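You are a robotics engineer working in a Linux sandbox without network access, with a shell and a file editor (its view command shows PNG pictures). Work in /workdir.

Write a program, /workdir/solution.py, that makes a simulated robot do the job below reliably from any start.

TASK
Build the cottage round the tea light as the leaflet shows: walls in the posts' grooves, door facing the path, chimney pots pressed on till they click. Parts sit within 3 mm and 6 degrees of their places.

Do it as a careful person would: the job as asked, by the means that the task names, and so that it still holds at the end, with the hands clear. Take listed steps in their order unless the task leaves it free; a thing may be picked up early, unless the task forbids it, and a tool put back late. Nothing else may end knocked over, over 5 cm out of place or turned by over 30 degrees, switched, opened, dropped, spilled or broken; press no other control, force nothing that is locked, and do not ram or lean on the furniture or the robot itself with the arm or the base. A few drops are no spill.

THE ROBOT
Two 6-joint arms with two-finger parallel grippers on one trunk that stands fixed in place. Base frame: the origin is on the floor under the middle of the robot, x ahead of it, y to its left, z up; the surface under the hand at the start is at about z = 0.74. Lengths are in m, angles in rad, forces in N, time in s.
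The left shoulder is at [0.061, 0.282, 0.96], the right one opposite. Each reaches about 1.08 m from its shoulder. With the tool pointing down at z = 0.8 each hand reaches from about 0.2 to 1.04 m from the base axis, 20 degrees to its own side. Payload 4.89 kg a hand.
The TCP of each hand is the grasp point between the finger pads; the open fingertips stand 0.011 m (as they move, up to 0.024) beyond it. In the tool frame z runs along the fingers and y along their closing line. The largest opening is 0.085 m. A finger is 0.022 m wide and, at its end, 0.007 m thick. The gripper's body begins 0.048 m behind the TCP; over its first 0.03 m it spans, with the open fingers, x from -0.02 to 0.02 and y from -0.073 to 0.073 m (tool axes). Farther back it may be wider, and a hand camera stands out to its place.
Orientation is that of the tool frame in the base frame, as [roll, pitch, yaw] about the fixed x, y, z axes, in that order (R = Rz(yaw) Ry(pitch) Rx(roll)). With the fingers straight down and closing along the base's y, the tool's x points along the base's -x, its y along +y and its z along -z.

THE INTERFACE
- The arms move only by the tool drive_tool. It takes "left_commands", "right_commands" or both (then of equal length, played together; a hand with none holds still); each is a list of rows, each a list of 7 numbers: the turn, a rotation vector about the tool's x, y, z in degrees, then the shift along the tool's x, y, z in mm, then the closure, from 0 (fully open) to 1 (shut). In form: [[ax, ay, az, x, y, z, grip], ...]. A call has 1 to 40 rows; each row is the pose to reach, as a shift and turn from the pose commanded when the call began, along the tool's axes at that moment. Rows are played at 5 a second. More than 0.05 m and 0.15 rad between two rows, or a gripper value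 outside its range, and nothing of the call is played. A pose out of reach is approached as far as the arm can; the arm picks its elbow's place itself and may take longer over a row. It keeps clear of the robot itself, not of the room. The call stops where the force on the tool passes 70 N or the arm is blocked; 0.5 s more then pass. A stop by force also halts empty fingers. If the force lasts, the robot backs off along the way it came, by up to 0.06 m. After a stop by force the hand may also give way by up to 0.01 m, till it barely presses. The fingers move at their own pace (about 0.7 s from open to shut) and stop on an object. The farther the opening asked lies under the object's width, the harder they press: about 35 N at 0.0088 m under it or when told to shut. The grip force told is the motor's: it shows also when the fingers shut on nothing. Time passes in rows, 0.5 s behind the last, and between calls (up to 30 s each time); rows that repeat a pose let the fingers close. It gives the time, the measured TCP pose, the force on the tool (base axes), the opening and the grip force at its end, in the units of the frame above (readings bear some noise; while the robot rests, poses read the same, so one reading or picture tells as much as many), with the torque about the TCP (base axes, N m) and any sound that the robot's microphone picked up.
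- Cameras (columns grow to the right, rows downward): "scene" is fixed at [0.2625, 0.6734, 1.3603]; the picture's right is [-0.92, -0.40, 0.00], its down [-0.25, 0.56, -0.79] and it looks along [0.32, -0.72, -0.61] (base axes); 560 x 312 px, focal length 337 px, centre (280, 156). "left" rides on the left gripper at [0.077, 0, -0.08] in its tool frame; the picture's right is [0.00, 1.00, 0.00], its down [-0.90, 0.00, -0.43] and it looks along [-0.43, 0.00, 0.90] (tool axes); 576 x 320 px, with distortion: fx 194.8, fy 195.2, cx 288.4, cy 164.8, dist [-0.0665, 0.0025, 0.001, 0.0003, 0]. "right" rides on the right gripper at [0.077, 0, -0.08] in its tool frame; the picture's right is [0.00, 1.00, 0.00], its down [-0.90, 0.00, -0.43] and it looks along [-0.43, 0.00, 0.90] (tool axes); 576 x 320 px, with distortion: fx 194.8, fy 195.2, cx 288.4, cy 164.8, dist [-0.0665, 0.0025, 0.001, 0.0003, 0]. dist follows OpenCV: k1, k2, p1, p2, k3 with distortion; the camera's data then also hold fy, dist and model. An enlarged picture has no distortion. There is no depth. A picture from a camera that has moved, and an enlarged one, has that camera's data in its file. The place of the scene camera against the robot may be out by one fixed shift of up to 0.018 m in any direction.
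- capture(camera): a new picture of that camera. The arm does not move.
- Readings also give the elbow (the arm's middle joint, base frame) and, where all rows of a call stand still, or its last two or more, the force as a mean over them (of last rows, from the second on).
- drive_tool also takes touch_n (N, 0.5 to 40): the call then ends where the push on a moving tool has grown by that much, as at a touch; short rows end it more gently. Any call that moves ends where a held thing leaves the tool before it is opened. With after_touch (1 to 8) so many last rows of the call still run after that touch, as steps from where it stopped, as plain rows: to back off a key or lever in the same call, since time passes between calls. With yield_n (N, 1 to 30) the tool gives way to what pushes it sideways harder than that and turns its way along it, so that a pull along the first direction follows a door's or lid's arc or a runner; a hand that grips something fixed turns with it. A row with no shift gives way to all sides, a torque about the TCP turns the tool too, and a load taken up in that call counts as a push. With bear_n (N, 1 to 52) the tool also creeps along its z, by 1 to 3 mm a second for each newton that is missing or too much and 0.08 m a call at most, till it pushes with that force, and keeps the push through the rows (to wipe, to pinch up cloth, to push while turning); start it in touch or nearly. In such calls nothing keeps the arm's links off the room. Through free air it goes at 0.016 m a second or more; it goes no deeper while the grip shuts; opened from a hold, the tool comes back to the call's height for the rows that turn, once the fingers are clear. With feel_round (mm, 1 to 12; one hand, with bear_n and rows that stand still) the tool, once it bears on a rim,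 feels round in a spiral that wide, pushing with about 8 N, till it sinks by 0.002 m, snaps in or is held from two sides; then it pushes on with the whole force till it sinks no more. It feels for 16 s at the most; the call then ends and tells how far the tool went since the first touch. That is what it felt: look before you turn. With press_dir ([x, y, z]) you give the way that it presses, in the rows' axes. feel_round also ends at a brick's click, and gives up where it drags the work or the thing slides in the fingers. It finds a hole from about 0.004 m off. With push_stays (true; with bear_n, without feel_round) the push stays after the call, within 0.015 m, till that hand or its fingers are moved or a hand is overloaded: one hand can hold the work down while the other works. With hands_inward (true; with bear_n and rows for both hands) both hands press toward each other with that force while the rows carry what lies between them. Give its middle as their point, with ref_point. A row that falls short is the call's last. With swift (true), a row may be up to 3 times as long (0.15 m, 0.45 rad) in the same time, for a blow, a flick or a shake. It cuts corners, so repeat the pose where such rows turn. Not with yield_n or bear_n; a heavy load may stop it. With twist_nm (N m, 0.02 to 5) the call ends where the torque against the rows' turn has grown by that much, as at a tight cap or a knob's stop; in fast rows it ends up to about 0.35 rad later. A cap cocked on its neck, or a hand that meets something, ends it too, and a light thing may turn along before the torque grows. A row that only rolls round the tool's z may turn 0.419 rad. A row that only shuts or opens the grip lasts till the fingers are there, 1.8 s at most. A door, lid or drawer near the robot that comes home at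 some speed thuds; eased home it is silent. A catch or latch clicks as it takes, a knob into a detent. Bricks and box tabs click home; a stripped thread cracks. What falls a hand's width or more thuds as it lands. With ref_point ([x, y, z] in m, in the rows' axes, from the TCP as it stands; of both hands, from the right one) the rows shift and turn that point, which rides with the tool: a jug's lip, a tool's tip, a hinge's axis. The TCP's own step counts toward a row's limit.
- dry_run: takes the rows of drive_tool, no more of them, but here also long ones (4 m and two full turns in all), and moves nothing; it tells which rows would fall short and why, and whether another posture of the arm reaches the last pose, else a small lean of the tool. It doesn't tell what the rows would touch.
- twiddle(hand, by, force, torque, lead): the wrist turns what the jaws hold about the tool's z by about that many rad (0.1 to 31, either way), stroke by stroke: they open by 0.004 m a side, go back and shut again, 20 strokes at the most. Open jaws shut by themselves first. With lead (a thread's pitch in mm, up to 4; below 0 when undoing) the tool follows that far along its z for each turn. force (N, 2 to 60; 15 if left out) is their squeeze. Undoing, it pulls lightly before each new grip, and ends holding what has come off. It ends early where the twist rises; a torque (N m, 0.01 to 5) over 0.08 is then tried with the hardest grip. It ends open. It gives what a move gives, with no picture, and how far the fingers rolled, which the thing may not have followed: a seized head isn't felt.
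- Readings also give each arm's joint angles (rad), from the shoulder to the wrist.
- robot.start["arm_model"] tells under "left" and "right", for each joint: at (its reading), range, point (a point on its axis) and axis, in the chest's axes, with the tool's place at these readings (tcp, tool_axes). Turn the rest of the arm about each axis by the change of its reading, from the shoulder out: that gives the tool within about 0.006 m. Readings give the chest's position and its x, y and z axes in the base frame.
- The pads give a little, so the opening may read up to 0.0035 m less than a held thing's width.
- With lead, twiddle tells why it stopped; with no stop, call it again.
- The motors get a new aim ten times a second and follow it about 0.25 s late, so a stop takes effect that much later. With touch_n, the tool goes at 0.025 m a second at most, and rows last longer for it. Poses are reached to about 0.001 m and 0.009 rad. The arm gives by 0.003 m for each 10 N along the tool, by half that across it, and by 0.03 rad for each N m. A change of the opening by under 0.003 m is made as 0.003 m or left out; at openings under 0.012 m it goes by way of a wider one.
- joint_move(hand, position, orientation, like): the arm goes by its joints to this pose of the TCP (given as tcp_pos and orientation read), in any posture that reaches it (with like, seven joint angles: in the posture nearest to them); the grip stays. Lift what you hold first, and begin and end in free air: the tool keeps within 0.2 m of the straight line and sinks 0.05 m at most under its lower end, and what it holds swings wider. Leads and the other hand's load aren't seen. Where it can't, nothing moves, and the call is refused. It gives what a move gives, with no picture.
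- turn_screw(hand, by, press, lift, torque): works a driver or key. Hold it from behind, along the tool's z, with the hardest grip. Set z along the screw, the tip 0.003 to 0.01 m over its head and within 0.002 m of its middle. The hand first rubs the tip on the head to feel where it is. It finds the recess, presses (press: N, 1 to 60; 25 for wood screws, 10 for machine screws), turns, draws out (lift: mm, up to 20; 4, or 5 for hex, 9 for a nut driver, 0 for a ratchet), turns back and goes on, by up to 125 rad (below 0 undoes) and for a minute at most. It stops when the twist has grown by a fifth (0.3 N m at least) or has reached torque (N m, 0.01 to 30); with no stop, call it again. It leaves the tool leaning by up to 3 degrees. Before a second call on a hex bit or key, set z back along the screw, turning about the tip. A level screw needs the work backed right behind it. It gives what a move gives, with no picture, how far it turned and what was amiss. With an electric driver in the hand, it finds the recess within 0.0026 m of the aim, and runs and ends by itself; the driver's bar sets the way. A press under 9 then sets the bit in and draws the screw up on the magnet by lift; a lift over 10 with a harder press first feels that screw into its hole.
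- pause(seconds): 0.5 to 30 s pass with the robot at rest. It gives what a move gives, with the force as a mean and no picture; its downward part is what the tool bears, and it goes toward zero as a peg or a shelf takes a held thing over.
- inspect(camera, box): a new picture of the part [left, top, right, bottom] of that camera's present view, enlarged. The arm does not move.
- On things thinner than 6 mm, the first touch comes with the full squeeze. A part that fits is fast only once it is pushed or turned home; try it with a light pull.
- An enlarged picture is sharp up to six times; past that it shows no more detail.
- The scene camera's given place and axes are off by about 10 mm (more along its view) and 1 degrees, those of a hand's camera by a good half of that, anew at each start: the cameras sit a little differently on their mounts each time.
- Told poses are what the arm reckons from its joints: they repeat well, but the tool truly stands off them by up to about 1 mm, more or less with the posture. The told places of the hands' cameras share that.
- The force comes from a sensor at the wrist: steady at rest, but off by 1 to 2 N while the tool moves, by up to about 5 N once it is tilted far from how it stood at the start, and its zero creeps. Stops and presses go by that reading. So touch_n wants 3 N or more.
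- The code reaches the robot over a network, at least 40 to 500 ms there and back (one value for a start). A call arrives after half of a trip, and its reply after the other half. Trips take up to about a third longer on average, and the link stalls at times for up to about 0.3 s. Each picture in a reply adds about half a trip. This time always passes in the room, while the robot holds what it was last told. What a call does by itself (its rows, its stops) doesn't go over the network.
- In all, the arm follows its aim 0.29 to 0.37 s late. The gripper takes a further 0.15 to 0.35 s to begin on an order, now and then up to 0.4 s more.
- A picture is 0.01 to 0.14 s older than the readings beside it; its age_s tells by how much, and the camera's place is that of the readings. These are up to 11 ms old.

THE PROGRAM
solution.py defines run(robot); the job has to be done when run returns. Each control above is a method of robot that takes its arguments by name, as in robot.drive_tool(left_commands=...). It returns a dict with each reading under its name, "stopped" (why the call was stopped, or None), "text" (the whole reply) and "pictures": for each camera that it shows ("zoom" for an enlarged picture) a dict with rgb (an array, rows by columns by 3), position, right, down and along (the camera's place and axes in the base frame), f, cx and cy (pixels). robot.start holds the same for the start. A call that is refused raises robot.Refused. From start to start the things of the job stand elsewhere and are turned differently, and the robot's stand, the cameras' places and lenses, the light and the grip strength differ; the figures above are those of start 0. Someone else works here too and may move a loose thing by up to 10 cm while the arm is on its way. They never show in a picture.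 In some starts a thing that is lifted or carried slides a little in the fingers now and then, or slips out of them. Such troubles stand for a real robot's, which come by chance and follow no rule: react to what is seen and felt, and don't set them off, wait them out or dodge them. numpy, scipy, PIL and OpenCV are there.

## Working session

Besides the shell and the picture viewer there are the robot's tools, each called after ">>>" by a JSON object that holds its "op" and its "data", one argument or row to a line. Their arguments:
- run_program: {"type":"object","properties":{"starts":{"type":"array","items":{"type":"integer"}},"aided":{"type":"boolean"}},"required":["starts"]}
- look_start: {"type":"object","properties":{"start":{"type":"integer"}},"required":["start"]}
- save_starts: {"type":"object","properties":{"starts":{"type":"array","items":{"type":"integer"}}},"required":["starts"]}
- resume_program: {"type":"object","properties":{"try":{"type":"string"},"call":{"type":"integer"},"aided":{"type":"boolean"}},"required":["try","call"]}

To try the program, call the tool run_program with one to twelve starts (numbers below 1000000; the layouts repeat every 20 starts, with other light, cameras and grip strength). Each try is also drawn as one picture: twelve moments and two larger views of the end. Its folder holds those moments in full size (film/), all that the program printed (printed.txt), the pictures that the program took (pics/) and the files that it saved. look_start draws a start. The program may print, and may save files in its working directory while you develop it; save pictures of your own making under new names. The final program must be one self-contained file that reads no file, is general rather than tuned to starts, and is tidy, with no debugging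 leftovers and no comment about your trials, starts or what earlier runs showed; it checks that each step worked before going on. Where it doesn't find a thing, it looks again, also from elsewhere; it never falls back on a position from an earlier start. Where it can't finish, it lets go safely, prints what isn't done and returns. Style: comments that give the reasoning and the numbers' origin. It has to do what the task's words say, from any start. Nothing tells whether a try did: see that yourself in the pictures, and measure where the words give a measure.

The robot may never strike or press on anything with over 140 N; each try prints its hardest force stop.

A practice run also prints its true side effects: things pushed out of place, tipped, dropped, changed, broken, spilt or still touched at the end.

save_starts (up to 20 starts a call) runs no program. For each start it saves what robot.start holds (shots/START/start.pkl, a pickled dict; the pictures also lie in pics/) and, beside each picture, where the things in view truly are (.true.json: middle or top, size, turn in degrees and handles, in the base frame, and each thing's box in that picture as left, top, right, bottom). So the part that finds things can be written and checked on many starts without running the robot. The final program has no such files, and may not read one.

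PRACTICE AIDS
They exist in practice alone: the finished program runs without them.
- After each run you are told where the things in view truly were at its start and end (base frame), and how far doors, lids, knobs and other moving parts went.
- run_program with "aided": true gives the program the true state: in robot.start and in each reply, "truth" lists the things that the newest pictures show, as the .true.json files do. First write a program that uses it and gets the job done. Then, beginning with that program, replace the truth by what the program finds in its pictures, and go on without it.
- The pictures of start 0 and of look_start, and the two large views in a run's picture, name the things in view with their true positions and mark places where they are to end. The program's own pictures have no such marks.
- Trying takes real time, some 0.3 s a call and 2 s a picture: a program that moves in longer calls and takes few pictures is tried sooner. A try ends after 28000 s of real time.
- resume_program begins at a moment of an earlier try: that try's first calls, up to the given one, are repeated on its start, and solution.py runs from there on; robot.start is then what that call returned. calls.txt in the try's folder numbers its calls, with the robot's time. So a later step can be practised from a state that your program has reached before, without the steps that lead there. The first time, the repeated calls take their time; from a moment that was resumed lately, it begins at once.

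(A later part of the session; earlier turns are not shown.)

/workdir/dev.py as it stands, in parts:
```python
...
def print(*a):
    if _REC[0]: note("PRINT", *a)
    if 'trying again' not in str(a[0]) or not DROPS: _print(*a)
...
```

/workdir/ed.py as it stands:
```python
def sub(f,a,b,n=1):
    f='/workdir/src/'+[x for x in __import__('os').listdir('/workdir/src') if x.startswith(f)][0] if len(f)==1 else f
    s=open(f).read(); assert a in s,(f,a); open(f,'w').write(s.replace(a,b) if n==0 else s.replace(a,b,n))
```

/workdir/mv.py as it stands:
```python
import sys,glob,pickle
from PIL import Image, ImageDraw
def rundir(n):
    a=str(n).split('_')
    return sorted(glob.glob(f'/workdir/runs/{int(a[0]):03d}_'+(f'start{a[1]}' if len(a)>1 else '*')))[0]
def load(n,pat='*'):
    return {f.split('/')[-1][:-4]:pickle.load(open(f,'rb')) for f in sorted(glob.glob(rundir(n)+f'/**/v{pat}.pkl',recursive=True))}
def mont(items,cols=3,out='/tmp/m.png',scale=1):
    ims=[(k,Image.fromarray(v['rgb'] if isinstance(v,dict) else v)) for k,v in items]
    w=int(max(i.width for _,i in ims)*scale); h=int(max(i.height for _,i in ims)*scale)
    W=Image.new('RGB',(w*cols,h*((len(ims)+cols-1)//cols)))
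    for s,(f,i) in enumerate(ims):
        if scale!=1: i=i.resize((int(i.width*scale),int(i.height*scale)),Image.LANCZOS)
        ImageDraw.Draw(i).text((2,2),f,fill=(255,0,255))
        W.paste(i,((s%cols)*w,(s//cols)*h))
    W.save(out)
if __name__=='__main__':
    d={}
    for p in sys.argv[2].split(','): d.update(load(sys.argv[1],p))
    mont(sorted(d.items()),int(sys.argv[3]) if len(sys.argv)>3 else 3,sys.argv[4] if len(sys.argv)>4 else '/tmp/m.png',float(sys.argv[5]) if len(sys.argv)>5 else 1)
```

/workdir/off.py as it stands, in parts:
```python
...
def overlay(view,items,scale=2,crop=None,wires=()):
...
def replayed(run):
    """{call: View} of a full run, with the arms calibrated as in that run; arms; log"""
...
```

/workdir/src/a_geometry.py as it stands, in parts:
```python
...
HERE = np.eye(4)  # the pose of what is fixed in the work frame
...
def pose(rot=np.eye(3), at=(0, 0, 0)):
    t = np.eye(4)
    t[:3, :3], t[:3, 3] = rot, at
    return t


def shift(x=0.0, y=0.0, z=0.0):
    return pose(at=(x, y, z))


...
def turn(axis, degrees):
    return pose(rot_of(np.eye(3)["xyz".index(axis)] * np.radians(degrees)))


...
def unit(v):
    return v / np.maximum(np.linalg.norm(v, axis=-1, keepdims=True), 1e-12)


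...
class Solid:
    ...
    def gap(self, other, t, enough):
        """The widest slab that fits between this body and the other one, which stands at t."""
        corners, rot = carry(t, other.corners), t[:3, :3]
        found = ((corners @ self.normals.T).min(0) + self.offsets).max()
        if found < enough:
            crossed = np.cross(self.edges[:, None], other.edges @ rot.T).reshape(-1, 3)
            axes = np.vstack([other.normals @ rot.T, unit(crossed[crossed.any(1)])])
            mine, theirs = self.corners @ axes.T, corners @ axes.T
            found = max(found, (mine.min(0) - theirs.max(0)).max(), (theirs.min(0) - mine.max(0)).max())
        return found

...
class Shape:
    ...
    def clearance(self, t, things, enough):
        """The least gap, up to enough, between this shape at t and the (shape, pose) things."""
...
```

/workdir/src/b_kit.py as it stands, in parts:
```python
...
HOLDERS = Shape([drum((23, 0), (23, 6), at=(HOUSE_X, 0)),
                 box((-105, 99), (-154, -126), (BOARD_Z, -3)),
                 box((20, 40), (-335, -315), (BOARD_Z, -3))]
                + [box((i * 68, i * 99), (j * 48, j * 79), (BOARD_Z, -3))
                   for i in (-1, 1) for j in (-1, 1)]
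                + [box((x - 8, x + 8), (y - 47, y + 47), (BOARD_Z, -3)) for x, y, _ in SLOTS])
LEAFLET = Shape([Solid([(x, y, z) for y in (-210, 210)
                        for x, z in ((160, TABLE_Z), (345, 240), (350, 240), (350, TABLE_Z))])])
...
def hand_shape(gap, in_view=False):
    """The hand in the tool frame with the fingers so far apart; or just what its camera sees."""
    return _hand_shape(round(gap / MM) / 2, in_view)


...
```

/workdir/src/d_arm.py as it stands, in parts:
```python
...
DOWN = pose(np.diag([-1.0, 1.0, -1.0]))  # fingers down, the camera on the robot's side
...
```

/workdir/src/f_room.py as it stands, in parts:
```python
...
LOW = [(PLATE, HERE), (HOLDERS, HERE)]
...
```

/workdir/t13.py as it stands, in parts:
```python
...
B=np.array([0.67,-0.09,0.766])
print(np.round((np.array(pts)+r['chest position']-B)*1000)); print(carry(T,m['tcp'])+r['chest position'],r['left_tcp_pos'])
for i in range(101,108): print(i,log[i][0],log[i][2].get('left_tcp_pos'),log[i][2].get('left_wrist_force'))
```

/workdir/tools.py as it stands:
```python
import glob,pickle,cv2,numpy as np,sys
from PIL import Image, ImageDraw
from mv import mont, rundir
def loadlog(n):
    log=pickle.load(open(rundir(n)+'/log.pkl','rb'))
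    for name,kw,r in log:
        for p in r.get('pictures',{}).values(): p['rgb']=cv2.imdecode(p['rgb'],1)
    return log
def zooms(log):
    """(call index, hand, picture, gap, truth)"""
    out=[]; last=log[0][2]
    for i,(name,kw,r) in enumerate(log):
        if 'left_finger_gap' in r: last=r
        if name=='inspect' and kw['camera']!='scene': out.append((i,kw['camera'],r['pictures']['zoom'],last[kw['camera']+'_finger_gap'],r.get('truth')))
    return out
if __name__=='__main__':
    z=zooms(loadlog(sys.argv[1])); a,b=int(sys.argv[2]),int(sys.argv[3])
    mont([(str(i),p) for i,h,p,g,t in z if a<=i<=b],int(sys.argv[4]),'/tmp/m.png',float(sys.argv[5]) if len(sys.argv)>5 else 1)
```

```bash
cd /workdir && cat src/h_grasp.py; cat dev.py
```

```text
# ---------------------------------------------------------------- choosing a grasp

SNUG = 1.1 * MM  # least room for the fingertips over the ground and round the part
LET_GO = 10 * MM  # how much wider than the part the fingers open to leave it
HOVER = 11 * MM  # how far over its place a part is held to be lined up
RETREAT = 45 * MM
# Free places on the board (mm) where a part can be put down to be gripped anew.
SPOTS = [(x, y) for y in (-240, 280, -320, 330) for x in (-60, 10, -105, 80, 112)]


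class Grasp:
    """Which arm takes a part how.

    grip is the part's pose in the tool frame; start and seat are the part's poses, turned about
    its axis to suit that grip; short is how far over the seat the fingers have to let go.
    """

    def __init__(self, arm, grip, width, opening, start, seat, short, cost):
        self.arm, self.grip, self.width, self.opening = arm, grip, width, opening
        self.start, self.seat, self.short, self.cost = start, seat, short, cost
        self.tool = start @ inverse(grip)
        self.lift = None  # the first move with the part in hand

    def turned_like(self, arm, t):
        """How often, in taking and in placing, this grasp has that arm's hand turned much as t."""
        return (arm is self.arm) * sum(np.abs((at @ inverse(self.grip) - t)[:3, :3]).max() < 0.3
                                       for at in (self.start, self.seat))


def way_up(t):
    """The steepest direction in which open fingers at t slide off what is between them."""
    return unit(UP - t[:3, 1] * t[2, 1])


def approach_height(kind, start, t, opening):
    """How far over t the fingertips are well clear of the part's top."""
    return (carry(start, kind.shape.corners)[:, 2].max() + 12 * MM
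            - carry(t, hand_shape(opening, True).corners)[:, 2].min())


def strain(arm, t):
    """How awkward the tool pose t is for the arm; None if it won't do at all."""
    posture = t[2, 2] < -0.34 and abs(t[2, 1]) < 0.75 and arm.posture(t)  # 70 and 49 degrees
    if not posture:
        return None
    return (angle_between(t[:3, 2], -UP) / 25) ** 2 + 0.6 * (posture[1] / 120) ** 2 + 12 * abs(t[2, 1])


def crowding(room, arm, kind, at, t, gaps, height, things):
    """How tight it is for the hand at t, and on its way up, beside the part at at.

    An arm that has to stretch counts as tight too. The hand comes down by feel, so at a pinch the
    fingertips may go right to the ground. None if it is too tight.
    """
    rival, least, low = vantage(arm.twin), 8 * MM, SNUG
    stops = [(t, gaps[0])] + [(pose(at=way_up(t) * h) @ t, gaps[1])
                              for h in np.linspace(0, height, 2 + int(height / 0.02))]
    for here, gap in stops:
        low = room.leeway(arm, here, gap, LOW, low, rival=rival)
        if (low < -0.5 * MM
                or hand_shape(max(gap, gaps[0] + 4 * MM)).clearance(here, [(kind.shape, at)], SNUG) < SNUG):
            return None
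        least = room.leeway(arm, here, gap, movable(things), least, rival=rival, table=False)
        if least < 2 * MM:
            return None
    bend, roll, _ = arm.posture(stops[-1][0])
    if bend < 0.3 or abs(roll) > 162:
        return None
    return 4 * (1 - least / (8 * MM)) ** 2 + 8 * max(0, 0.6 - bend) + 10 * (SNUG - low) / MM


def grasps(room, kind, start, seats, things, tried=()):
    """The ways to take a part at start and put it on one of the seats, the easiest first.

    Grasps like those that were tried in vain count as less easy.
    """
    starts = [levelled(kind, start) @ turn("z", spin) for spin in kind.spins]
    ends = [seat @ turn("z", spin) for seat in seats for spin in kind.spins]
    swings = 3 - np.einsum("aij,bij->ab", np.array(starts)[:, :3, :3], np.array(ends)[:, :3, :3])

    def strains(arm, hand, poses):
        return [(i, cost + 0.7 * sum(old.turned_like(arm, t @ hand) for old in tried))
                for i, t in enumerate(poses) if (cost := strain(arm, t @ hand)) is not None]

    ways, options = [], []
    for arm, (hand, width, fee) in itertools.product(room.arms, kind.holds):
        # The farther an arm reaches across the robot's middle, the nearer it comes to the other.
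        fee += np.clip(-arm.sign * (inverse(arm.frame) @ start)[1, 3] / 0.15, 0, None) ** 2
        fee += arm is not room.nearest_arm(start[:3, 3])
        places = strains(arm, hand, ends)
        for i, a in strains(arm, hand, starts) if places else ():
            options += [(fee + a + b + 0.2 * swings[i, j], False, len(ways), i, j) for j, b in places]
        ways.append((arm, hand, width))

    @functools.cache
    def at_pick(way, i):
        arm, hand, width = ways[way]
        t, found = starts[i] @ hand, []
        for extra, fee in ((22 * MM, 0.0), (11 * MM, 1.0), (6 * MM, 2.5)):
            opening = min(width + extra, WIDEST)
            cost = crowding(room, arm, kind, starts[i], t, (width, opening),
                            approach_height(kind, starts[i], t, opening), things)
            if cost is not None:
                found.append((cost + fee + 0.1 * max(0, width - 0.07) / MM, opening))
                if cost < 1:
                    break
        return min(found, default=None)

    @functools.cache
    def at_place(way, j):
        arm, hand, width = ways[way]
        # Fingers on a wall's edges can't follow it between the posts; it slides the rest alone.
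        for short in (0.0, 0.022, 0.028, 0.034) if kind in WALLS else (0.0,):
            end = lifted(ends[j], short)
            cost = crowding(room, arm, kind, end, end @ hand, (width, min(width + LET_GO, WIDEST)),
                            max(RETREAT, kind.entry + HOVER - short), things)
            if cost is not None and (cost < 1.5 or not short or short > 0.03):
                return cost + 40 * short, short
        return None

    # Crowding is slow to work out, so it is added only to the options that come to the top.
    heapq.heapify(options)
    while options:
        cost, added, way, i, j = heapq.heappop(options)
        if at_pick(way, i) and at_place(way, j):
            (arm, hand, width), (tight, opening), (tighter, short) = ways[way], at_pick(way, i), at_place(way, j)
            if added:
                yield Grasp(arm, inverse(hand), width, opening, starts[i], ends[j], short, cost)
            else:
                heapq.heappush(options, (cost + tight + tighter, True, way, i, j))


def slides(shape, t, move, things):
    """Whether a part at t can go straight by the vector move, and not run into any of the things."""
    steps = [pose(at=move * k) @ t for k in np.linspace(1, 0, int(np.linalg.norm(move) / (5 * MM)), False)]
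    for thing in things:
        floor = shape.clearance(t, [thing], 2 * MM) - 1.5 * MM  # what it touches, it may scrape along
        if any(shape.clearance(step, [thing], floor) < floor for step in steps):
            return False
    return True


def lifts(room, kind, grasp, things):
    """First moves that take the part clear: straight up or, under an overhang, aslant."""
    slants = [turn("z", bearing)[:3, 0] * 35 * MM + UP * high * MM
              for high in (25, 6) for bearing in range(0, 360, 45)]
    for lift in [UP * 25 * MM] + slants:
        if slides(kind.shape, grasp.start, lift, things) and all(
                room.leeway(grasp.arm, pose(at=lift * k) @ grasp.tool, grasp.width, things, SNUG,
                            rival=vantage(grasp.arm.twin)) >= SNUG for k in (0.33, 0.67, 1)):
            yield lift


def choose_grasp(room, kind, start, seats, things, tried=()):
    """The easiest grasp with clear ways to the part and on to the seat, or None."""
    def way(arm, a, b, gap, held, obstacles):
        idle = arm.twin.stand_in(vantage(arm.twin), WIDEST)
        return room.route(arm.stand_in(a, gap, held, idle), b, MARGIN + 1 * MM, obstacles)

    blocked = []
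    for grasp in grasps(room, kind, start, seats, things, tried):
        arm, t, hand = grasp.arm, grasp.tool, inverse(grasp.grip)
        if any(old.turned_like(arm, t) and old.turned_like(arm, grasp.seat @ hand) for old in blocked):
            continue
        above = pose(at=way_up(t) * approach_height(kind, grasp.start, t, grasp.opening)) @ t
        if way(arm, vantage(arm), above, grasp.opening, None, things + [(kind.shape, start)]):
            for grasp.lift in itertools.islice(lifts(room, kind, grasp, things), 4):
                if way(arm, pose(at=grasp.lift) @ t, lifted(grasp.seat, kind.entry + HOVER) @ hand,
                       grasp.width, (Part(kind), grasp.grip), things):
                    return grasp
        blocked.append(grasp)
        if len(blocked) == 8:
            break
    return None


def free_spots(room, kind, things):
    """The places on the board that have most room round them and are easy to reach, best first."""
    ball = Shape([drum((kind.shape.radius / MM, 1), (kind.shape.radius / MM, 40))])
    spots = [np.array([*xy, BOARD_Z]) * MM for xy in SPOTS]
    rooms = [ball.clearance(pose(at=spot), things, 0.05) for spot in spots]
    return [spots[i] for i in np.argsort(-np.round(rooms, 3), kind="stable") if rooms[i] > 3 * MM]


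def resting(kind, t, spot):
    """The pose t, moved without a turn so that the part rests on the spot."""
    t = pose(at=spot - carry(t, kind.shape.middle)) @ t
    return lifted(t, spot[2] - carry(t, kind.shape.corners)[:, 2].min())


def choose_staging(room, part, seats, later):
    """A grasp that lays the part on a free spot, from where it can go on to a seat; or None.

    later are the things that will stand round it by then.
    """
    kind, things, near = part.kind, room.things(part), room.nearest_arm(part.middle)
    lies = [turn("z", yaw) @ pose(rot_onto(up, UP)) for up in kind.ups
            for yaw in ([0] if kind.round and abs(up[2]) == 1 else SQUARE)]
    spots = sorted(free_spots(room, kind, things + later), key=lambda spot: room.nearest_arm(spot) is not near)
    for spot in spots[:4]:
        options = []
        for rest in (resting(kind, t, spot) for t in lies):
            there = next(grasps(room, kind, part.pose, [rest], things, part.tried), None)
            onward = there and next(grasps(room, kind, rest, seats, later), None)
            if onward:
                options.append((there.cost + onward.cost, rest))
        for _, rest in sorted(options, key=lambda option: option[0])[:4]:
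            grasp = choose_grasp(room, kind, part.pose, [rest], things, part.tried)
            if grasp and choose_grasp(room, kind, rest, seats, later):
                return grasp
    return None


def choose_shove(room, part):
    """(arm, tool pose to begin at, push) that slides a part into the open with shut fingers; or None.

    Pushes along an earlier one, either way, count as less good.
    """
    shape, things, fingers = part.kind.shape, room.things(part), hand_shape(0.0)
    loose, middle, heights = movable(things), part.middle, carry(part.pose, shape.corners)[:, 2]
    axis = part.pose[:3, 2 if 45 < tilt(part.pose) < 135 else 0]
    if tilt(part.pose) < 20 and shape.clearance(part.pose, LOW, 0.0) < -4 * MM:
        return None  # it stands in a socket or a slot
    options = []
    for slant, length in itertools.product(ALL_ROUND, (45 * MM, 80 * MM)):
        bearing = slant + np.degrees(np.arctan2(axis[1], axis[0]))
        push = turn("z", bearing)[:3, 0] * length
        if slides(shape, part.pose, push, things):
            end = pose(at=push) @ part.pose
            gain = shape.clearance(end, loose, 0.06) + shape.clearance(end, LOW, 0.02) - 0.2 * length
            gain -= 0.015 * (slant % 90 > 0)  # pushed aslant, a part swings round
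            gain -= 0.03 * (ground(middle + 1.5 * push) < BOARD_Z * MM)
            gain -= 0.02 * sum(abs(unit(push) @ unit(old)) > 0.7 for old in part.shoves)
            for arm, yaw, pitch in itertools.product(room.arms, SQUARE, (0, 25, -25)):
                down = turn("z", bearing + yaw) @ turn("y", pitch) @ DOWN
                cost = strain(arm, pose(at=middle) @ down)
                if cost is not None:
                    cost += 2 * (arm is not room.nearest_arm(middle)) - gain / (10 * MM)
                    options += [(cost + fee, arm, down, push, gap) for gap, fee in ((6 * MM, 0), (3 * MM, 3))]

    for _, arm, down, push, gap in sorted(options, key=lambda option: option[0]):
        def room_at(t):
            rival = vantage(arm.twin)
            return (room.leeway(arm, t, 0.0, LOW, SNUG, rival=rival) >= SNUG
                    and room.leeway(arm, t, 0.0, loose, gap, rival=rival, table=False) >= gap)

        for z in np.arange(heights.max() - 1.5 * MM, heights.min() + 1.2 * MM, -3 * MM)[::-1]:
            t = pose(at=np.r_[middle[:2], z] - lowest_point(down, 0.0)) @ down
            if fingers.clearance(t, [(shape, part.pose)], 0.0) > -2 * MM:
                break
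            while fingers.clearance(t, [(shape, part.pose)], 3 * MM) < 3 * MM:
                t = pose(at=-unit(push) * 2 * MM) @ t
            stops = [pose(at=push * k + UP * h) @ t for k in (0, 1, 0.5, 0.25, 0.75) for h in (0, 0.025, 0.05)]
            if all(map(room_at, stops)) and fingers.clearance(lifted(t, 0.02), [(shape, part.pose)], SNUG) >= SNUG:
                return arm, t, push
    return None


# ======== development hooks (never in the final program) ========
import pickle as _pk, time as _time, traceback as _tb
_REC = [None]
_NOTES = []
def _fmt(a):
    if isinstance(a, np.ndarray) and a.shape == (4, 4):
        return f"<{np.round(a[:3, 3] * 1000, 1).tolist()} yaw {heading(a):.1f} tilt {tilt(a):.1f}>"
    if isinstance(a, np.ndarray):
        return str(np.round(a * 1000, 2).tolist()) + 'm' if 0 < np.abs(a).max() < 0.02 else str(np.round(a, 2).tolist())
    if isinstance(a, (float, np.floating)):
        return f"{a * 1000:.1f}m" if abs(a) < 0.1 else f"{a:.2f}"
    return str(a)
def note(*args):
    r = _REC[0]
    _NOTES.append((f"[{r.n} {r.t:.0f}s] " if r else "") + " ".join(_fmt(a) for a in args))
    if r is None: print(_NOTES[-1])
class Recorder:
    def __init__(s, robot):
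        s._r = robot; s.start = robot.start; s.Refused = robot.Refused; s.log = []; s.n = 0; s.t = 0
        s._note('start', {}, robot.start)
    def _note(s, name, kw, r):
        q = dict(r); s.t = r.get('t', s.t)
        if 'pictures' in q:
            q['pictures'] = {c: {**p, 'rgb': cv2.imencode('.png', p['rgb'])[1]} for c, p in r['pictures'].items()}
        s.log.append((name, kw, q))
    def __getattr__(s, name):
        def call(**kw):
            if s.n > 1100 or _time.process_time() > 1200: raise RuntimeError('dev budget')
            r = getattr(s._r, name)(**kw); s.n += 1
            s._note(name, kw, r)
            if r.get('heard'): note('HEARD', r['heard'])
            return r
        return call
_run = run
_ROOM = []
_init = Room.__init__
def _init2(self, robot):
    _init(self, robot); _ROOM[:] = [self]
Room.__init__ = _init2
_print = print
def print(*a):
    if _REC[0]: note("PRINT", *a)
    if 'trying again' not in str(a[0]) or not DROPS: _print(*a)
def run(robot):
    _REC[0] = Recorder(robot)
    try:
        _run(_REC[0])
    except Exception:
        note(_tb.format_exc()); _print(_tb.format_exc()[-700:])
    finally:
        _pk.dump({a.side: dict(mount=a.mount, frame=a.frame, grey=a.grey) for a in _ROOM[0].arms}, open('cal.pkl', 'wb'))
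        _pk.dump(_REC[0].log, open('log.pkl', 'wb')); open('notes.txt', 'w').write("\n".join(_NOTES) + "\n")
        _print('calls', _REC[0].n, 't', round(_REC[0].t), 'cpu', round(_time.process_time()))

# ---- injected drops
DROPS = {}   # kind name -> probability of a drop per part
try:
    exec(open('/workdir/drops.cfg').read())
except OSError:
    pass
if DROPS:
    _plain = Recorder.__getattr__
    _pick = pick
    _PEND = [None]
    _RNG = []
    def pick(room, part, grasp):
        if not _RNG: _RNG.append(np.random.default_rng(int(room.robot.start['pictures']['left']['rgb'].sum())))
        _PEND[0] = None
        if not hasattr(part, 'dropped'):
            part.dropped = True
            if _RNG[0].random() < DROPS.get(part.kind.name, 0): _PEND[0] = int(_RNG[0].integers(3, 17))
        _pick(room, part, grasp)
    def _getattr(s, name):
        call = _plain(s, name)
        if name != 'drive_tool': return call
        def drive(**kw):
            arm = next((a for a in _ROOM[0].arms if a.held and a.side + '_commands' in kw), None)
            if arm is None or _PEND[0] is None: return call(**kw)
            key = arm.side + '_commands'; rows = kw[key]
            if 'touch_n' in kw: _PEND[0] = None; return call(**kw)
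            k = _PEND[0]
            if k >= len(rows):
                _PEND[0] = k - len(rows) if len(rows) == 5 else None
                if len(rows) == 5: return call(**kw)
                k = int(_RNG[0].integers(0, max(1, len(rows) - 3)))
            _PEND[0] = None
            wide = float(np.clip(1 - (arm.gap + 0.008) / WIDEST, 0, 1))
            rows = [list(r) for r in (rows + [rows[-1]] * 4)[:k + 4]]
            for r in rows[k:]: r[6] = wide
            note('INJECTED DROP', arm.held[0].kind.name, k)
            r = dict(call(**{key: rows}))
            r['stopped'] = 'injected: the held thing left the tool'
            s.log[-1][2]['stopped'] = r['stopped']
            arm.closure = wide
            return r
        return drive
    Recorder.__getattr__ = _getattr
```

```bash
cd /workdir && cat slips.py | head -30; grep -l "slipped" runs/0*/notes.txt | head -0; for f in runs/0*/notes.txt; do if ! grep -q INJECTED $f; then c=$(grep -c "slipped" $f); m=$(grep -c "has moved" $f); echo "$f $c $m $(grep 'slipped' $f | sed 's/.*PRINT the //; s/ slipped.*//' | tr '\n' ',')"; fi; done | awk '$2>0 || $3>0'; ls runs | wc -l; cat mc_wall.py; cat syn.py
```

```text
import sys,glob,pickle,numpy as np
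for d in sorted(glob.glob(f'/workdir/runs/{int(sys.argv[1]):03d}_*')):
    log=pickle.load(open(d+'/log.pkl','rb'))
    for i,(n,kw,r) in enumerate(log):
        if 'left the tool' in str(r.get('stopped')):
            side='left' if 'left_commands' in kw else 'right'
            rows=kw[side+'_commands']
            print(d[-12:],i,len(rows),'t',log[i-2][2].get('t'),log[i-1][2].get('t'),r['t'],r['stopped'][:60],log[i-1][2].get(side+'_tcp_pos'),r[side+'_tcp_pos'],r[side+'_finger_gap'],log[i-1][2].get(side+'_finger_force'),r.get('heard'))
runs/012_start10/notes.txt 0 1 
runs/013_start7/notes.txt 1 0 post,
runs/013_start8/notes.txt 3 0 roof,roof,fir tree,
runs/014_start10/notes.txt 1 1 roof,
runs/016_start36/notes.txt 0 1 
runs/019_start60/notes.txt 0 1 
runs/019_start77/notes.txt 1 0 post,
101
from syn import *
rooms=[make(r) for r in ('20_47','20_50','20_42')]
for seed in range(int(sys.argv[1]),int(sys.argv[2])):
    rng=np.random.default_rng(seed); room=rooms[seed%3]; i=seed%4
    while True:
        roof=Part(COTTAGE_ROOF,shift(rng.uniform(-.12,.05),rng.uniform(.29,.33),-.0095)@turn('z',rng.uniform(0,180)))
        waiting=[Part(WK[k],slot(k)) for k in range(i+1,4)]
        room.parts=built(i)+waiting+[roof]
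        t=settle_flat(WK[i].shape,SLOTS[SLOT_OF[i]][0]+rng.uniform(-50,50),rng.uniform(70,190),90*rng.integers(4)+rng.normal()*15,rng.choice([90,-90]))
        t=nudged(t,np.r_[rng.normal(size=3)*0.4*MM,rng.normal(size=3)*0.008],carry(t,WK[i].shape.middle))
        if WK[i].shape.clearance(t,movable(room.things()),0.0)>=0: break
    part=Part(WK[i],t); room.parts.append(part)
    a=plan(room,part,wseat(i)); b=c=''
    if a.startswith('none') and waiting:
        for k,p in zip(range(i+1,4),waiting): p.pose=wseat(k); p.seated=True
        b=plan(room,part,wseat(i))
    if (b or a).startswith('none'):
        sh=choose_shove(room,part); c=sh and np.round(sh[2]*1000)
    print(seed,i,np.round(part.middle*1000),'z',np.round(t[:3,2],2),'lean',round(min(angle_between(t[:3,1],UP),angle_between(t[:3,1],-UP))),'|',a,'|',b,'|',c,flush=True)
from rp import *
import pickle, time, off
from mv import rundir
def make(run):
    log=pickle.load(open(rundir(run)+'/log.pkl','rb'))[:1]
    for p in log[0][2]['pictures'].values(): p['rgb']=cv2.imdecode(p['rgb'],1)
    room=Room(Replay(log,0))
    cal=pickle.load(open(rundir(run)+'/cal.pkl','rb'))
    for a in room.arms:
        a.mount,a.frame,a.grey=[cal[a.side][k] for k in ('mount','frame','grey')]
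    for a in room.arms:
        a.commanded=a.reckoned=inverse(a.frame)@vantage(a)
    return room
WK=(PLAIN_WALL,WINDOW_WALL,WINDOW_WALL,DOOR_WALL)
def wseat(i): return between(*[POST_SEATS[k] for k in WALL_POSTS[i]])
def built(nw):
    ps=[Part(CORNER_POST,t) for t in POST_SEATS]+[Part(TEA_LIGHT,shift(HOUSE_X*MM))]
    ps+=[Part(WK[i],wseat(i)) for i in range(nw)]
    for p in ps: p.seated=True
    return ps
def lying(x,y,z,yaw): return shift(x*MM,y*MM,z*MM)@turn('z',yaw)@turn('x',-90)
def why(room,kind,start,seats,things,n=8):
    def way(arm, a, b, gap, held, obstacles):
        idle = arm.twin.stand_in(vantage(arm.twin), WIDEST)
        return room.route(arm.stand_in(a, gap, held, idle), b, MARGIN + 1 * MM, obstacles)
    for grasp in itertools.islice(grasps(room, kind, start, seats, things),n):
        arm, t, hand = grasp.arm, grasp.tool, inverse(grasp.grip)
        above = pose(at=way_up(t) * approach_height(kind, grasp.start, t, grasp.opening)) @ t
        w=way(arm, vantage(arm), above, grasp.opening, None, things + [(kind.shape, start)])
        L=list(itertools.islice(lifts(room, kind, grasp, things), 4))
        on=[bool(way(arm, pose(at=l) @ t, lifted(grasp.seat, kind.entry + HOVER) @ hand, grasp.width, (Part(kind), grasp.grip), things)) for l in L]
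        print(arm.side,round(grasp.cost,1),grasp.width,grasp.short,np.round(t[:3,2],2),np.round(arm.posture(t)[1]),np.round((grasp.seat@hand)[:3,2],2),np.round(arm.posture(grasp.seat@hand)[1]),'to',bool(w),'lifts',len(L),on)
from scipy.optimize import minimize
def settle_flat(shape,x,y,yaw,face):
    """a wall dropped flat on the low things"""
    gx,gz=np.meshgrid(np.linspace(*shape.corners[:,0][[0,-1]],42),np.linspace(0,.074,38))
    pts=np.c_[gx.ravel(),np.zeros(gx.size),gz.ravel()]
    t0=shift(x*MM,y*MM,0)@turn('z',yaw)@turn('x',face)@pose(at=-shape.middle)
    W=carry(t0,pts); h=np.array([ground(p) for p in W])
    for so in HOLDERS.solids:
        top=so.corners[:,2].max(); q=W.copy(); q[:,2]=top-0.001
        h=np.where(so.distance(q)<0,np.maximum(h,top),h)
    from scipy.optimize import linprog
    d=W[:,:2]-np.array([x,y])*MM
    r=linprog([1,0,0],A_ub=-np.c_[np.ones(len(d)),d],b_ub=-h,bounds=[(None,None)]*3)
    z,a,b=r.x
    return shift(x*MM,y*MM,z+0.002)@pose(rot_onto(UP,np.array([-a,-b,1])))@turn('z',yaw)@turn('x',face)@pose(at=-shape.middle)
SLOT_OF=(2,0,3,1)
def slot(i): return pose(at=np.array(SLOTS[SLOT_OF[i]])*MM)@turn('z',90)
def plan(room,part,seat):
    things=room.things(part); t0=time.time()
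    g=choose_grasp(room,part.kind,part.pose,[seat],things)
    if g: return f'grasp {g.cost:.0f} ({time.time()-t0:.0f}s)'
    g=choose_staging(room,part,[seat],things)
    if g: return f'stage {g.cost:.0f} ({time.time()-t0:.0f}s)'
    return f'none ({time.time()-t0:.0f}s)'
```

```bash
cd /workdir && ls runs | tail -14; cat nn.sh rec.sh; grep -n "chimney pot\|touched\|PRINT" runs/021_*56*/notes.txt | cut -c1-220 | tail -30
```

```text
020_start50
020_start51
021_start24
021_start27
021_start28
021_start29
021_start30
021_start31
021_start33
021_start34
021_start35
021_start54
021_start56
021_start57
#!/bin/bash
# nn.sh RUN START [lines]  : the tail of the notes, shortened
sed -e 's/stopped in row \([0-9]*\) ([a-z]* hand): the force on the tool changed.*/TOUCH\1/' -e 's/; the commanded pose.*//' runs/$(printf %03d $1)_start$2/notes.txt | cut -c1-190 | tail -${3:-30}
#!/bin/bash
# rec.sh RUN START : the recovery story
./nn.sh $1 $2 2000 | grep -E "DROP|PRINT|study|stage|shove|grasp|touched|HEARD t|Error|line " | cut -c1-${3:-135}
267:[457 1099s] touched 9.7m [0.0, -0.1, 1.5]
268:[458 1101s] PRINT the fingers met something on their way down to the chimney pot; trying again
269:[462 1110s] painted chimney pot 1.00
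270:[466 1117s] painted chimney pot 1.00
271:[466 1117s] study chimney pot <[100.4, 215.0, -4.9] yaw -119.3 tilt 91.9> 0.68 42 inf
272:[469 1130s] painted chimney pot 1.00
273:[469 1130s] study chimney pot <[100.2, 214.9, -5.7] yaw -28.1 tilt 88.8> 0.67 57 inf
274:[471 1138s] painted chimney pot 0.95
275:[471 1138s] study chimney pot <[100.3, 214.8, -5.4] yaw -29.3 tilt 90.0> 0.70 90 inf
279:[474 1150s] stage chimney pot left 17.14 40.0m <[-49.2, 280.0, -5.9] yaw 0.0 tilt 90.0>
280:[477 1188s] last look chimney pot [-0.51, -0.42, -0.26, 5.12, -2.87, -1.14]m 0.76
281:[479 1191s] touched 9.2m [-0.2, 0.6, 0.3]
282:[480 1192s] PRINT the fingers met something on their way down to the chimney pot; trying again
283:[484 1203s] painted chimney pot 0.99
284:[488 1210s] painted chimney pot 1.00
285:[488 1210s] study chimney pot <[100.4, 215.0, -4.9] yaw -118.8 tilt 91.9> 0.68 41 inf
286:[491 1222s] painted chimney pot 0.98
287:[491 1222s] study chimney pot <[100.4, 215.0, -5.4] yaw -30.4 tilt 91.3> 0.71 74 inf
291:[495 1234s] stage chimney pot left 15.76 40.0m <[-60.0, 290.9, -5.9] yaw -153.4 tilt 90.0>
292:[498 1270s] last look chimney pot [0.0, -0.0, -0.0, 0.03, -0.01, -0.01] 0.62
293:[500 1273s] touched 9.6m [-0.1, 0.4, 0.5]
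294:[501 1275s] PRINT the fingers met something on their way down to the chimney pot; trying again
295:[505 1284s] painted chimney pot 0.99
296:[509 1291s] painted chimney pot 1.00
297:[509 1291s] study chimney pot <[100.5, 214.9, -4.8] yaw 60.6 tilt 91.9> 0.69 44 inf
298:[512 1304s] painted chimney pot 1.00
299:[512 1304s] study chimney pot <[100.5, 214.9, -4.9] yaw 60.6 tilt 91.6> 0.69 56 inf
303:[516 1317s] stage chimney pot left 20.31 40.0m <[-60.0, 290.9, -5.9] yaw 90.0 tilt 90.0>
304:[519 1355s] last look chimney pot [-0.36, -0.43, -0.68, 0.79, -0.44, -7.52]m 0.76
306:[529 1377s] PRINT Not finished: the chimney pot could not be put in its place. Not in place: chimney pot, chimney pot, fir tree.
```

```bash
cd /workdir && cat sv.py | head -20; python3 sv.py 21_56 477,466,469,471 2 1.0 && ./nn.sh 21 56 75 | grep -v anchor | head -30
```

```text
"""sv.py RUN_START first last [cols scale]: montage of the zoom pictures between those calls"""
import sys,cv2,numpy as np
from tools import loadlog,zooms
from mv import mont
log=loadlog(sys.argv[1]); a=sys.argv[2]
want=[int(x) for x in a.split(',')] if ',' in a else range(int(a),int(sys.argv[3])+1)
rest=sys.argv[3:] if ',' in a else sys.argv[4:]
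z=[(f'{i} {h}',p) for i,h,p,g,t in zooms(log) if i in want]
mont(z,int(rest[0]) if rest else 3,'/tmp/m.png',float(rest[1]) if len(rest)>1 else 0.75); print([k for k,_ in z])
['466 left', '469 left', '471 left', '477 left']
[395 854s] PRINT the fingers met something on their way down to the chimney pot; trying again
[399 865s] painted chimney pot 1.00
[403 872s] painted chimney pot 1.00
[403 872s] study chimney pot <[100.3, 215.1, -5.1] yaw -119.2 tilt 91.8> 0.69 45 inf
[406 884s] painted chimney pot 0.98
[406 884s] study chimney pot <[100.3, 215.1, -5.5] yaw -119.1 tilt 91.3> 0.71 77 inf
[410 896s] sits roof [-0.87, -0.91, 0.23]m [-0.1, 0.08, -0.14] 0.79 [143]
[410 896s] stage chimney pot left 15.06 40.0m <[-70.8, 280.0, -5.9] yaw -63.4 tilt 90.0>
[413 932s] last look chimney pot [0.0, -0.0, -0.0, 0.03, -0.02, -0.0] 0.61
[415 935s] touched 9.3m [-0.2, 0.4, 0.6]
[416 936s] PRINT the fingers met something on their way down to the chimney pot; trying again
[420 946s] painted chimney pot 1.00
[424 953s] painted chimney pot 1.00
[424 953s] study chimney pot <[100.6, 215.1, -5.0] yaw -30.2 tilt 92.0> 0.69 44 inf
[427 965s] painted chimney pot 1.00
[427 965s] study chimney pot <[100.6, 215.1, -5.2] yaw -30.1 tilt 91.7> 0.69 57 inf
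[431 977s] sits roof [-0.86, -0.98, 0.26]m [-0.12, 0.07, -0.16] 0.78 [141]
[431 977s] stage chimney pot left 13.95 40.0m <[-60.0, 290.9, -5.9] yaw 90.0 tilt 90.0>
[434 1015s] last look chimney pot [-0.47, -0.46, -0.47, 5.38, -3.01, -2.26]m 0.75
[436 1018s] touched 9.6m [0.1, 0.2, 0.9]
[437 1019s] PRINT the fingers met something on their way down to the chimney pot; trying again
[441 1030s] painted chimney pot 0.97
[445 1037s] painted chimney pot 1.00
[445 1037s] study chimney pot <[100.3, 215.2, -5.0] yaw -119.1 tilt 91.7> 0.69 43 inf
[448 1049s] painted chimney pot 0.98
[448 1049s] study chimney pot <[100.4, 215.1, -5.4] yaw -119.1 tilt 91.2> 0.72 78 inf
[452 1060s] sits roof [-0.88, -0.96, 0.26]m [-0.1, 0.08, -0.17] 0.78 [142]
[452 1060s] stage chimney pot left 14.18 40.0m <[-60.0, 290.9, -5.9] yaw -153.4 tilt 90.0>
[455 1096s] last look chimney pot [0.0, -0.0, -0.0, 0.03, -0.02, -0.01] 0.60
[457 1099s] touched 9.7m [0.0, -0.1, 1.5]
```

View /tmp/m.png

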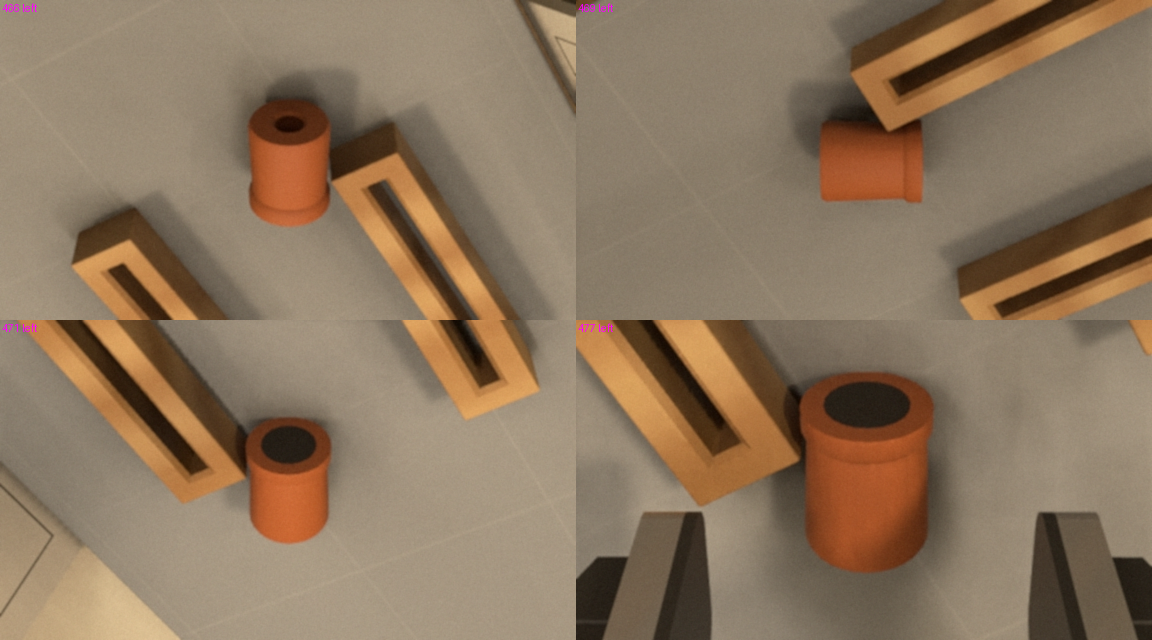

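```bash
cd /workdir && cat off.py; cat mv.py | head -40
```

```text
"""offline helpers: loads src/*.py into this namespace"""
import glob,sys,time,pickle
for f in sorted(glob.glob('/workdir/src/*.py')): exec(compile(open(f).read(),f,'exec'))
from tools import loadlog,zooms
from mv import mont,load
np.set_printoptions(suppress=True,precision=3,linewidth=160)
class FakeArm:
    def __init__(s,start,side):
        tool=pose(Rotation.from_euler('xyz',start[side+'_orientation']).as_matrix(),start[side+'_tcp_pos'])
        s.told_mount=inverse(tool)@camera_pose(start['pictures'][side]); s.mount=s.told_mount.copy(); s.frame=np.eye(4); s.grey=np.ones(3); s.side=side
def overlay(view,items,scale=2,crop=None,wires=()):
    im=cv2.resize(view.rgb.astype(np.uint8),None,fx=scale,fy=scale,interpolation=cv2.INTER_CUBIC); allp=[]
    for shape,t in wires:
        for so in shape.solids:
            h=ConvexHull(so.corners); P=carry(inverse(view.camera)@t,so.corners)
            for f,(simp,nb) in enumerate(zip(h.simplices,h.neighbors)):
                for k in range(3):
                    if abs(h.equations[f,:3]@h.equations[nb[k],:3])<0.99:
                        a,b=P[np.delete(simp,k)]
                        if min(a[2],b[2])>0.01: cv2.line(im,*[tuple(np.round((view.pixels(q)+0.5)*scale-0.5).astype(int).tolist()) for q in (a,b)],(0,0,255),1)
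    for shape,t in items:
        e=Edges(view,shape,inverse(view.camera)@t,[],0.0); allp.append(e.pixels)
        for p in e.pixels: 
            q=np.round((p+0.5)*scale-0.5).astype(int); im[q[1],q[0]]=(0,255,255); im[q[1]+1,q[0]]=(0,0,255)
    if crop:
        allp=np.vstack(allp); c=((allp.min(0)+allp.max(0))/2*scale).astype(int) if len(allp) else np.array(im.shape[1::-1])//2
        x0=int(np.clip(c[0]-crop[0]//2,0,max(0,im.shape[1]-crop[0]))); y0=int(np.clip(c[1]-crop[1]//2,0,max(0,im.shape[0]-crop[1])))
        im=im[y0:y0+crop[1],x0:x0+crop[0]]
    return im
DATA=['8_2','9_25','9_46','9_70','9_91','9_113','9_157']
def ready(run):
    """views (work frame), arms, truth things with 'at' in mm in the true B frame"""
    log=loadlog(run); z=zooms(log); arms={h:FakeArm(log[0][2],h) for h in('left','right')}
    views=[View(p,arms[h],g) for i,h,p,g,t in z]
    seen={}
    for i,h,p,g,t in z:
        for q in t or []: seen[(q['name'],tuple(q['centre']))]=q
    post=sorted([t['centre'] for t in seen.values() if 'post' in t['name']])[0]; B=np.array([post[0]+0.09,post[1]+0.14,0.766])
    for t in seen.values(): t['at']=(np.array(t['centre'])-B)*1000
    import os; c=f'/tmp/cal_{run}.pkl'
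    if os.path.exists(c):
        for h,d in pickle.load(open(c,'rb')).items(): arms[h].__dict__.update(d)
    else:
        arms['right'].frame=inverse(spot_base(views[0],0.74)); calibrate(views[1:5])
        arms['left'].frame=arms['right'].frame; calibrate(views[-8:-4])
        pickle.dump({h:a.__dict__ for h,a in arms.items()},open(c,'wb'))
    return views,arms,list(seen.values())
def replayed(run):
    """{call: View} of a full run, with the arms calibrated as in that run; arms; log"""
    import os
    log=loadlog(run); z=zooms(log); arms={h:FakeArm(log[0][2],h) for h in('left','right')}
    views={i:View(p,arms[h],g) for i,h,p,g,t in z}
    from mv import rundir
    c=rundir(run)+'/cal.pkl'
    if os.path.exists(c):
        for h,d in pickle.load(open(c,'rb')).items(): arms[h].__dict__.update(d)
    else:
        v=list(views.values())
        arms['left'].frame=inverse(spot_base(v[0],0.74)); calibrate(v[1:5])
        arms['right'].frame=arms['left'].frame; calibrate(v[7:11])
        pickle.dump({h:a.__dict__ for h,a in arms.items()},open(c,'wb'))
    return views,arms,log
import sys,glob,pickle
from PIL import Image, ImageDraw
def rundir(n):
    a=str(n).split('_')
    return sorted(glob.glob(f'/workdir/runs/{int(a[0]):03d}_'+(f'start{a[1]}' if len(a)>1 else '*')))[0]
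def load(n,pat='*'):
    return {f.split('/')[-1][:-4]:pickle.load(open(f,'rb')) for f in sorted(glob.glob(rundir(n)+f'/**/v{pat}.pkl',recursive=True))}
def mont(items,cols=3,out='/tmp/m.png',scale=1):
    ims=[(k,Image.fromarray(v['rgb'] if isinstance(v,dict) else v)) for k,v in items]
    w=int(max(i.width for _,i in ims)*scale); h=int(max(i.height for _,i in ims)*scale)
    W=Image.new('RGB',(w*cols,h*((len(ims)+cols-1)//cols)))
    for s,(f,i) in enumerate(ims):
        if scale!=1: i=i.resize((int(i.width*scale),int(i.height*scale)),Image.LANCZOS)
        ImageDraw.Draw(i).text((2,2),f,fill=(255,0,255))
        W.paste(i,((s%cols)*w,(s//cols)*h))
    W.save(out)
if __name__=='__main__':
    d={}
    for p in sys.argv[2].split(','): d.update(load(sys.argv[1],p))
    mont(sorted(d.items()),int(sys.argv[3]) if len(sys.argv)>3 else 3,sys.argv[4] if len(sys.argv)>4 else '/tmp/m.png',float(sys.argv[5]) if len(sys.argv)>5 else 1)
```

```bash
cd /workdir && cat > t17.py <<'E'
from off import *
views,arms,log=replayed('21_56')
ims=[(str(i),overlay(views[i],[],1,None,[(HOLDERS,HERE)])) for i in (466,469,471,477)]
mont(ims,2)
for i in (477,478,479,480):
    r=log[i][2]; t=arms['left'].frame@pose(Rotation.from_euler('xyz',r['left_orientation']).as_matrix(),r['left_tcp_pos'])
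    print(i,log[i][0],np.round(t[:3,3]*1000,1),np.round(t[:3,:3].T,2).tolist(),r['left_finger_gap'],r['left_wrist_force'],r['left_wrist_torque'],str(r['stopped'])[:100], 'clear',hand_shape(r['left_finger_gap']).clearance(t,LOW,0.05)*1000, hand_shape(r['left_finger_gap']).clearance(t,[(LEAFLET,HERE)],0.1)*1000)
    print(np.round(arms['left'].frame[:3,:3],2)[0])
E
python3 t17.py
```

```text
Traceback (most recent call last):
  File "/workdir/t17.py", line 6, in <module>
    r=log[i][2]; t=arms['left'].frame@pose(Rotation.from_euler('xyz',r['left_orientation']).as_matrix(),r['left_tcp_pos'])
                                                                     ~^^^^^^^^^^^^^^^^^^^^
KeyError: 'left_orientation'
```

View /tmp/m.png

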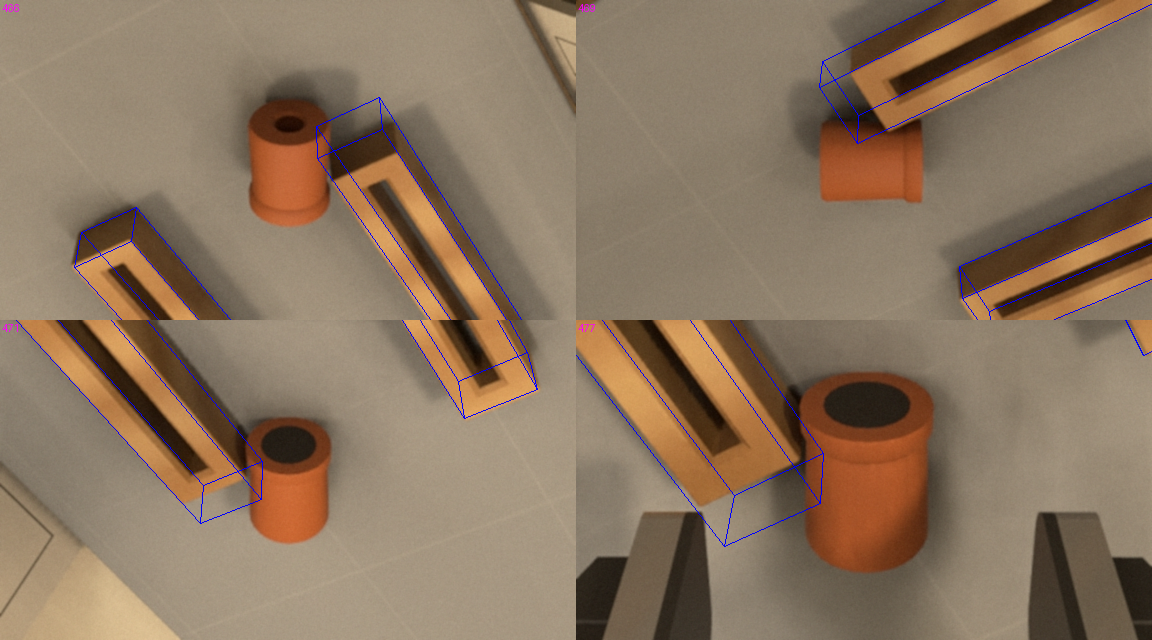

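```bash
cd /workdir && cat > t17.py <<'E'
from off import *
views,arms,log=replayed('21_56')
for i in (414,415,435,436,476,478,479,480):
    r=log[i][2]
    if 'left_orientation' not in r: continue
    t=arms['left'].frame@pose(Rotation.from_euler('xyz',r['left_orientation']).as_matrix(),r['left_tcp_pos'])
    print(i,log[i][0],np.round(t[:3,3]*1000,1),np.round(t[:3,:3].T,2).tolist(),r['left_finger_gap'],r['left_wrist_force'],r['left_wrist_torque'],str(r['stopped'])[:200], 'clear',hand_shape(r['left_finger_gap']).clearance(t,LOW,0.05)*1000, hand_shape(r['left_finger_gap']).clearance(t,[(LEAFLET,HERE)],0.1)*1000)
    print(np.round(log[i][1]['left_commands'],1).tolist()[-3:])
E
python3 t17.py
```

```text
414 drive_tool [ 95.1 204.7  38.4] [[0.5, 0.87, 0.03], [0.87, -0.5, 0.01], [0.02, 0.02, -1.0]] 0.04 [0.2, 0.2, -0.2] [-0.03, 0.05, 0.0] None clear 18.78841906933187 53.10774000948307
[[-0.0, 1.8, 0.1, -0.4, 0.2, -0.0, 0.5], [-0.0, 1.8, 0.1, -0.4, 0.2, -0.0, 0.5]]
415 drive_tool [ 94.7 204.7  19.8] [[0.5, 0.87, 0.03], [0.87, -0.5, 0.01], [0.02, 0.02, -1.0]] 0.04 [-0.2, 0.4, 0.6] [-0.03, 0.01, -0.01] stopped in row 6 (left hand): the force on the tool changed by as much as was asked; the commanded pose now lies on the row's line, as far along as the tool got clear 0.2027993547434508 42.80696860863829
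[[0.0, 0.0, 0.0, -1.0, 0.0, 19.0, 0.5], [0.0, 0.0, 0.0, -1.0, 0.0, 23.0, 0.5], [0.0, 0.0, 0.0, -1.0, 0.0, 28.0, 0.5]]
435 drive_tool [ 94.5 204.8  38.6] [[-0.49, -0.87, -0.01], [-0.87, 0.49, -0.0], [0.0, 0.01, -1.0]] 0.04 [0.1, 0.3, -0.2] [-0.03, 0.05, 0.0] None clear 19.013555872747915 53.65880438794326
[[0.4, -0.4, 0.3, 0.2, 0.2, 0.3, 0.5], [0.4, -0.4, 0.3, 0.2, 0.2, 0.3, 0.5]]
436 drive_tool [ 95.4 204.7  19.9] [[-0.49, -0.87, -0.0], [-0.87, 0.49, -0.0], [0.0, 0.0, -1.0]] 0.04 [0.1, 0.2, 0.9] [-0.01, 0.05, 0.0] stopped in row 6 (left hand): the force on the tool changed by as much as was asked; the commanded pose now lies on the row's line, as far along as the tool got clear 0.3262853733190145 42.23869051302464
[[0.0, 0.0, 0.0, 0.0, 0.0, 19.0, 0.5], [0.0, 0.0, 0.0, 0.0, 0.0, 24.0, 0.5], [0.0, 0.0, 0.0, 0.0, 0.0, 28.0, 0.5]]
476 drive_tool [ 94.5 204.9  37.3] [[-0.49, -0.87, -0.0], [-0.87, 0.49, -0.0], [0.0, 0.0, -1.0]] 0.0403 [-0.1, 0.3, -0.2] [-0.05, 0.0, -0.01] None clear 17.715372334126435 52.88405003771605
[[-25.2, 15.8, -113.6, 13.7, 160.4, 239.0, 0.5], [-25.2, 15.8, -113.6, 6.0, 175.3, 270.1, 0.5], [-25.2, 15.8, -113.6, 6.0, 175.3, 270.1, 0.5]]
478 drive_tool [ 94.3 205.   38.8] [[-0.49, -0.87, -0.0], [-0.87, 0.49, -0.0], [0.0, 0.0, -1.0]] 0.0403 [-0.1, 0.2, -0.2] [-0.04, 0.0, -0.02] None clear 19.239105091043154 53.91386151208959
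[[-0.0, -0.2, 0.1, 0.2, 0.0, -0.7, 0.5], [-0.0, -0.2, 0.1, 0.2, 0.0, -0.7, 0.5]]
479 drive_tool [ 94.7 205.   19.7] [[-0.49, -0.87, -0.0], [-0.87, 0.49, -0.0], [0.0, 0.0, -1.0]] 0.0403 [-0.2, 0.6, 0.3] [-0.07, 0.0, 0.0] stopped in row 6 (left hand): the force on the tool changed by as much as was asked; the commanded pose now lies on the row's line, as far along as the tool got clear 0.13910509104326108 42.67986930452024
[[0.0, 0.0, 0.0, 0.0, -0.0, 19.0, 0.5], [0.0, 0.0, 0.0, 0.0, -0.0, 24.0, 0.5], [0.0, 0.0, 0.0, 0.0, -0.0, 28.0, 0.5]]
480 drive_tool [ 94.8 204.8  46.9] [[-0.49, -0.87, -0.0], [-0.87, 0.49, -0.0], [0.0, 0.0, -1.0]] 0.0403 [0.2, 0.5, -0.3] [-0.09, 0.04, -0.02] None clear 27.326285373319042 58.12404779093844
[[0.0, 0.0, 0.0, -0.0, -0.0, -9.0, 0.5], [0.0, 0.0, 0.0, -0.0, -0.0, -18.0, 0.5], [0.0, 0.0, 0.0, -0.0, -0.0, -27.0, 0.5]]
```

```bash
cd /workdir && cat ed.py; cat > t17.py <<'E'
from off import *
t=shift(.0947,.205,.0105)@turn('z',60.6)@turn('x',90)@turn('x',-90)@DOWN
print(hand_shape(.04).clearance(t,LOW,0.001)*1000)
E
python3 t17.py
python3 - <<'E'
from ed import *
sub('a',"""            axes = np.vstack([other.normals @ rot.T, unit(crossed[crossed.any(1)])])""","""            axes = np.vstack([other.normals @ rot.T, unit(crossed[np.abs(crossed).max(1) > 1e-6])])""")
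E
python3 t17.py
```

```text
def sub(f,a,b,n=1):
    f='/workdir/src/'+[x for x in __import__('os').listdir('/workdir/src') if x.startswith(f)][0] if len(f)==1 else f
    s=open(f).read(); assert a in s,(f,a); open(f,'w').write(s.replace(a,b) if n==0 else s.replace(a,b,n))
-7.405839658917477e-20
-9.053959134165217
```

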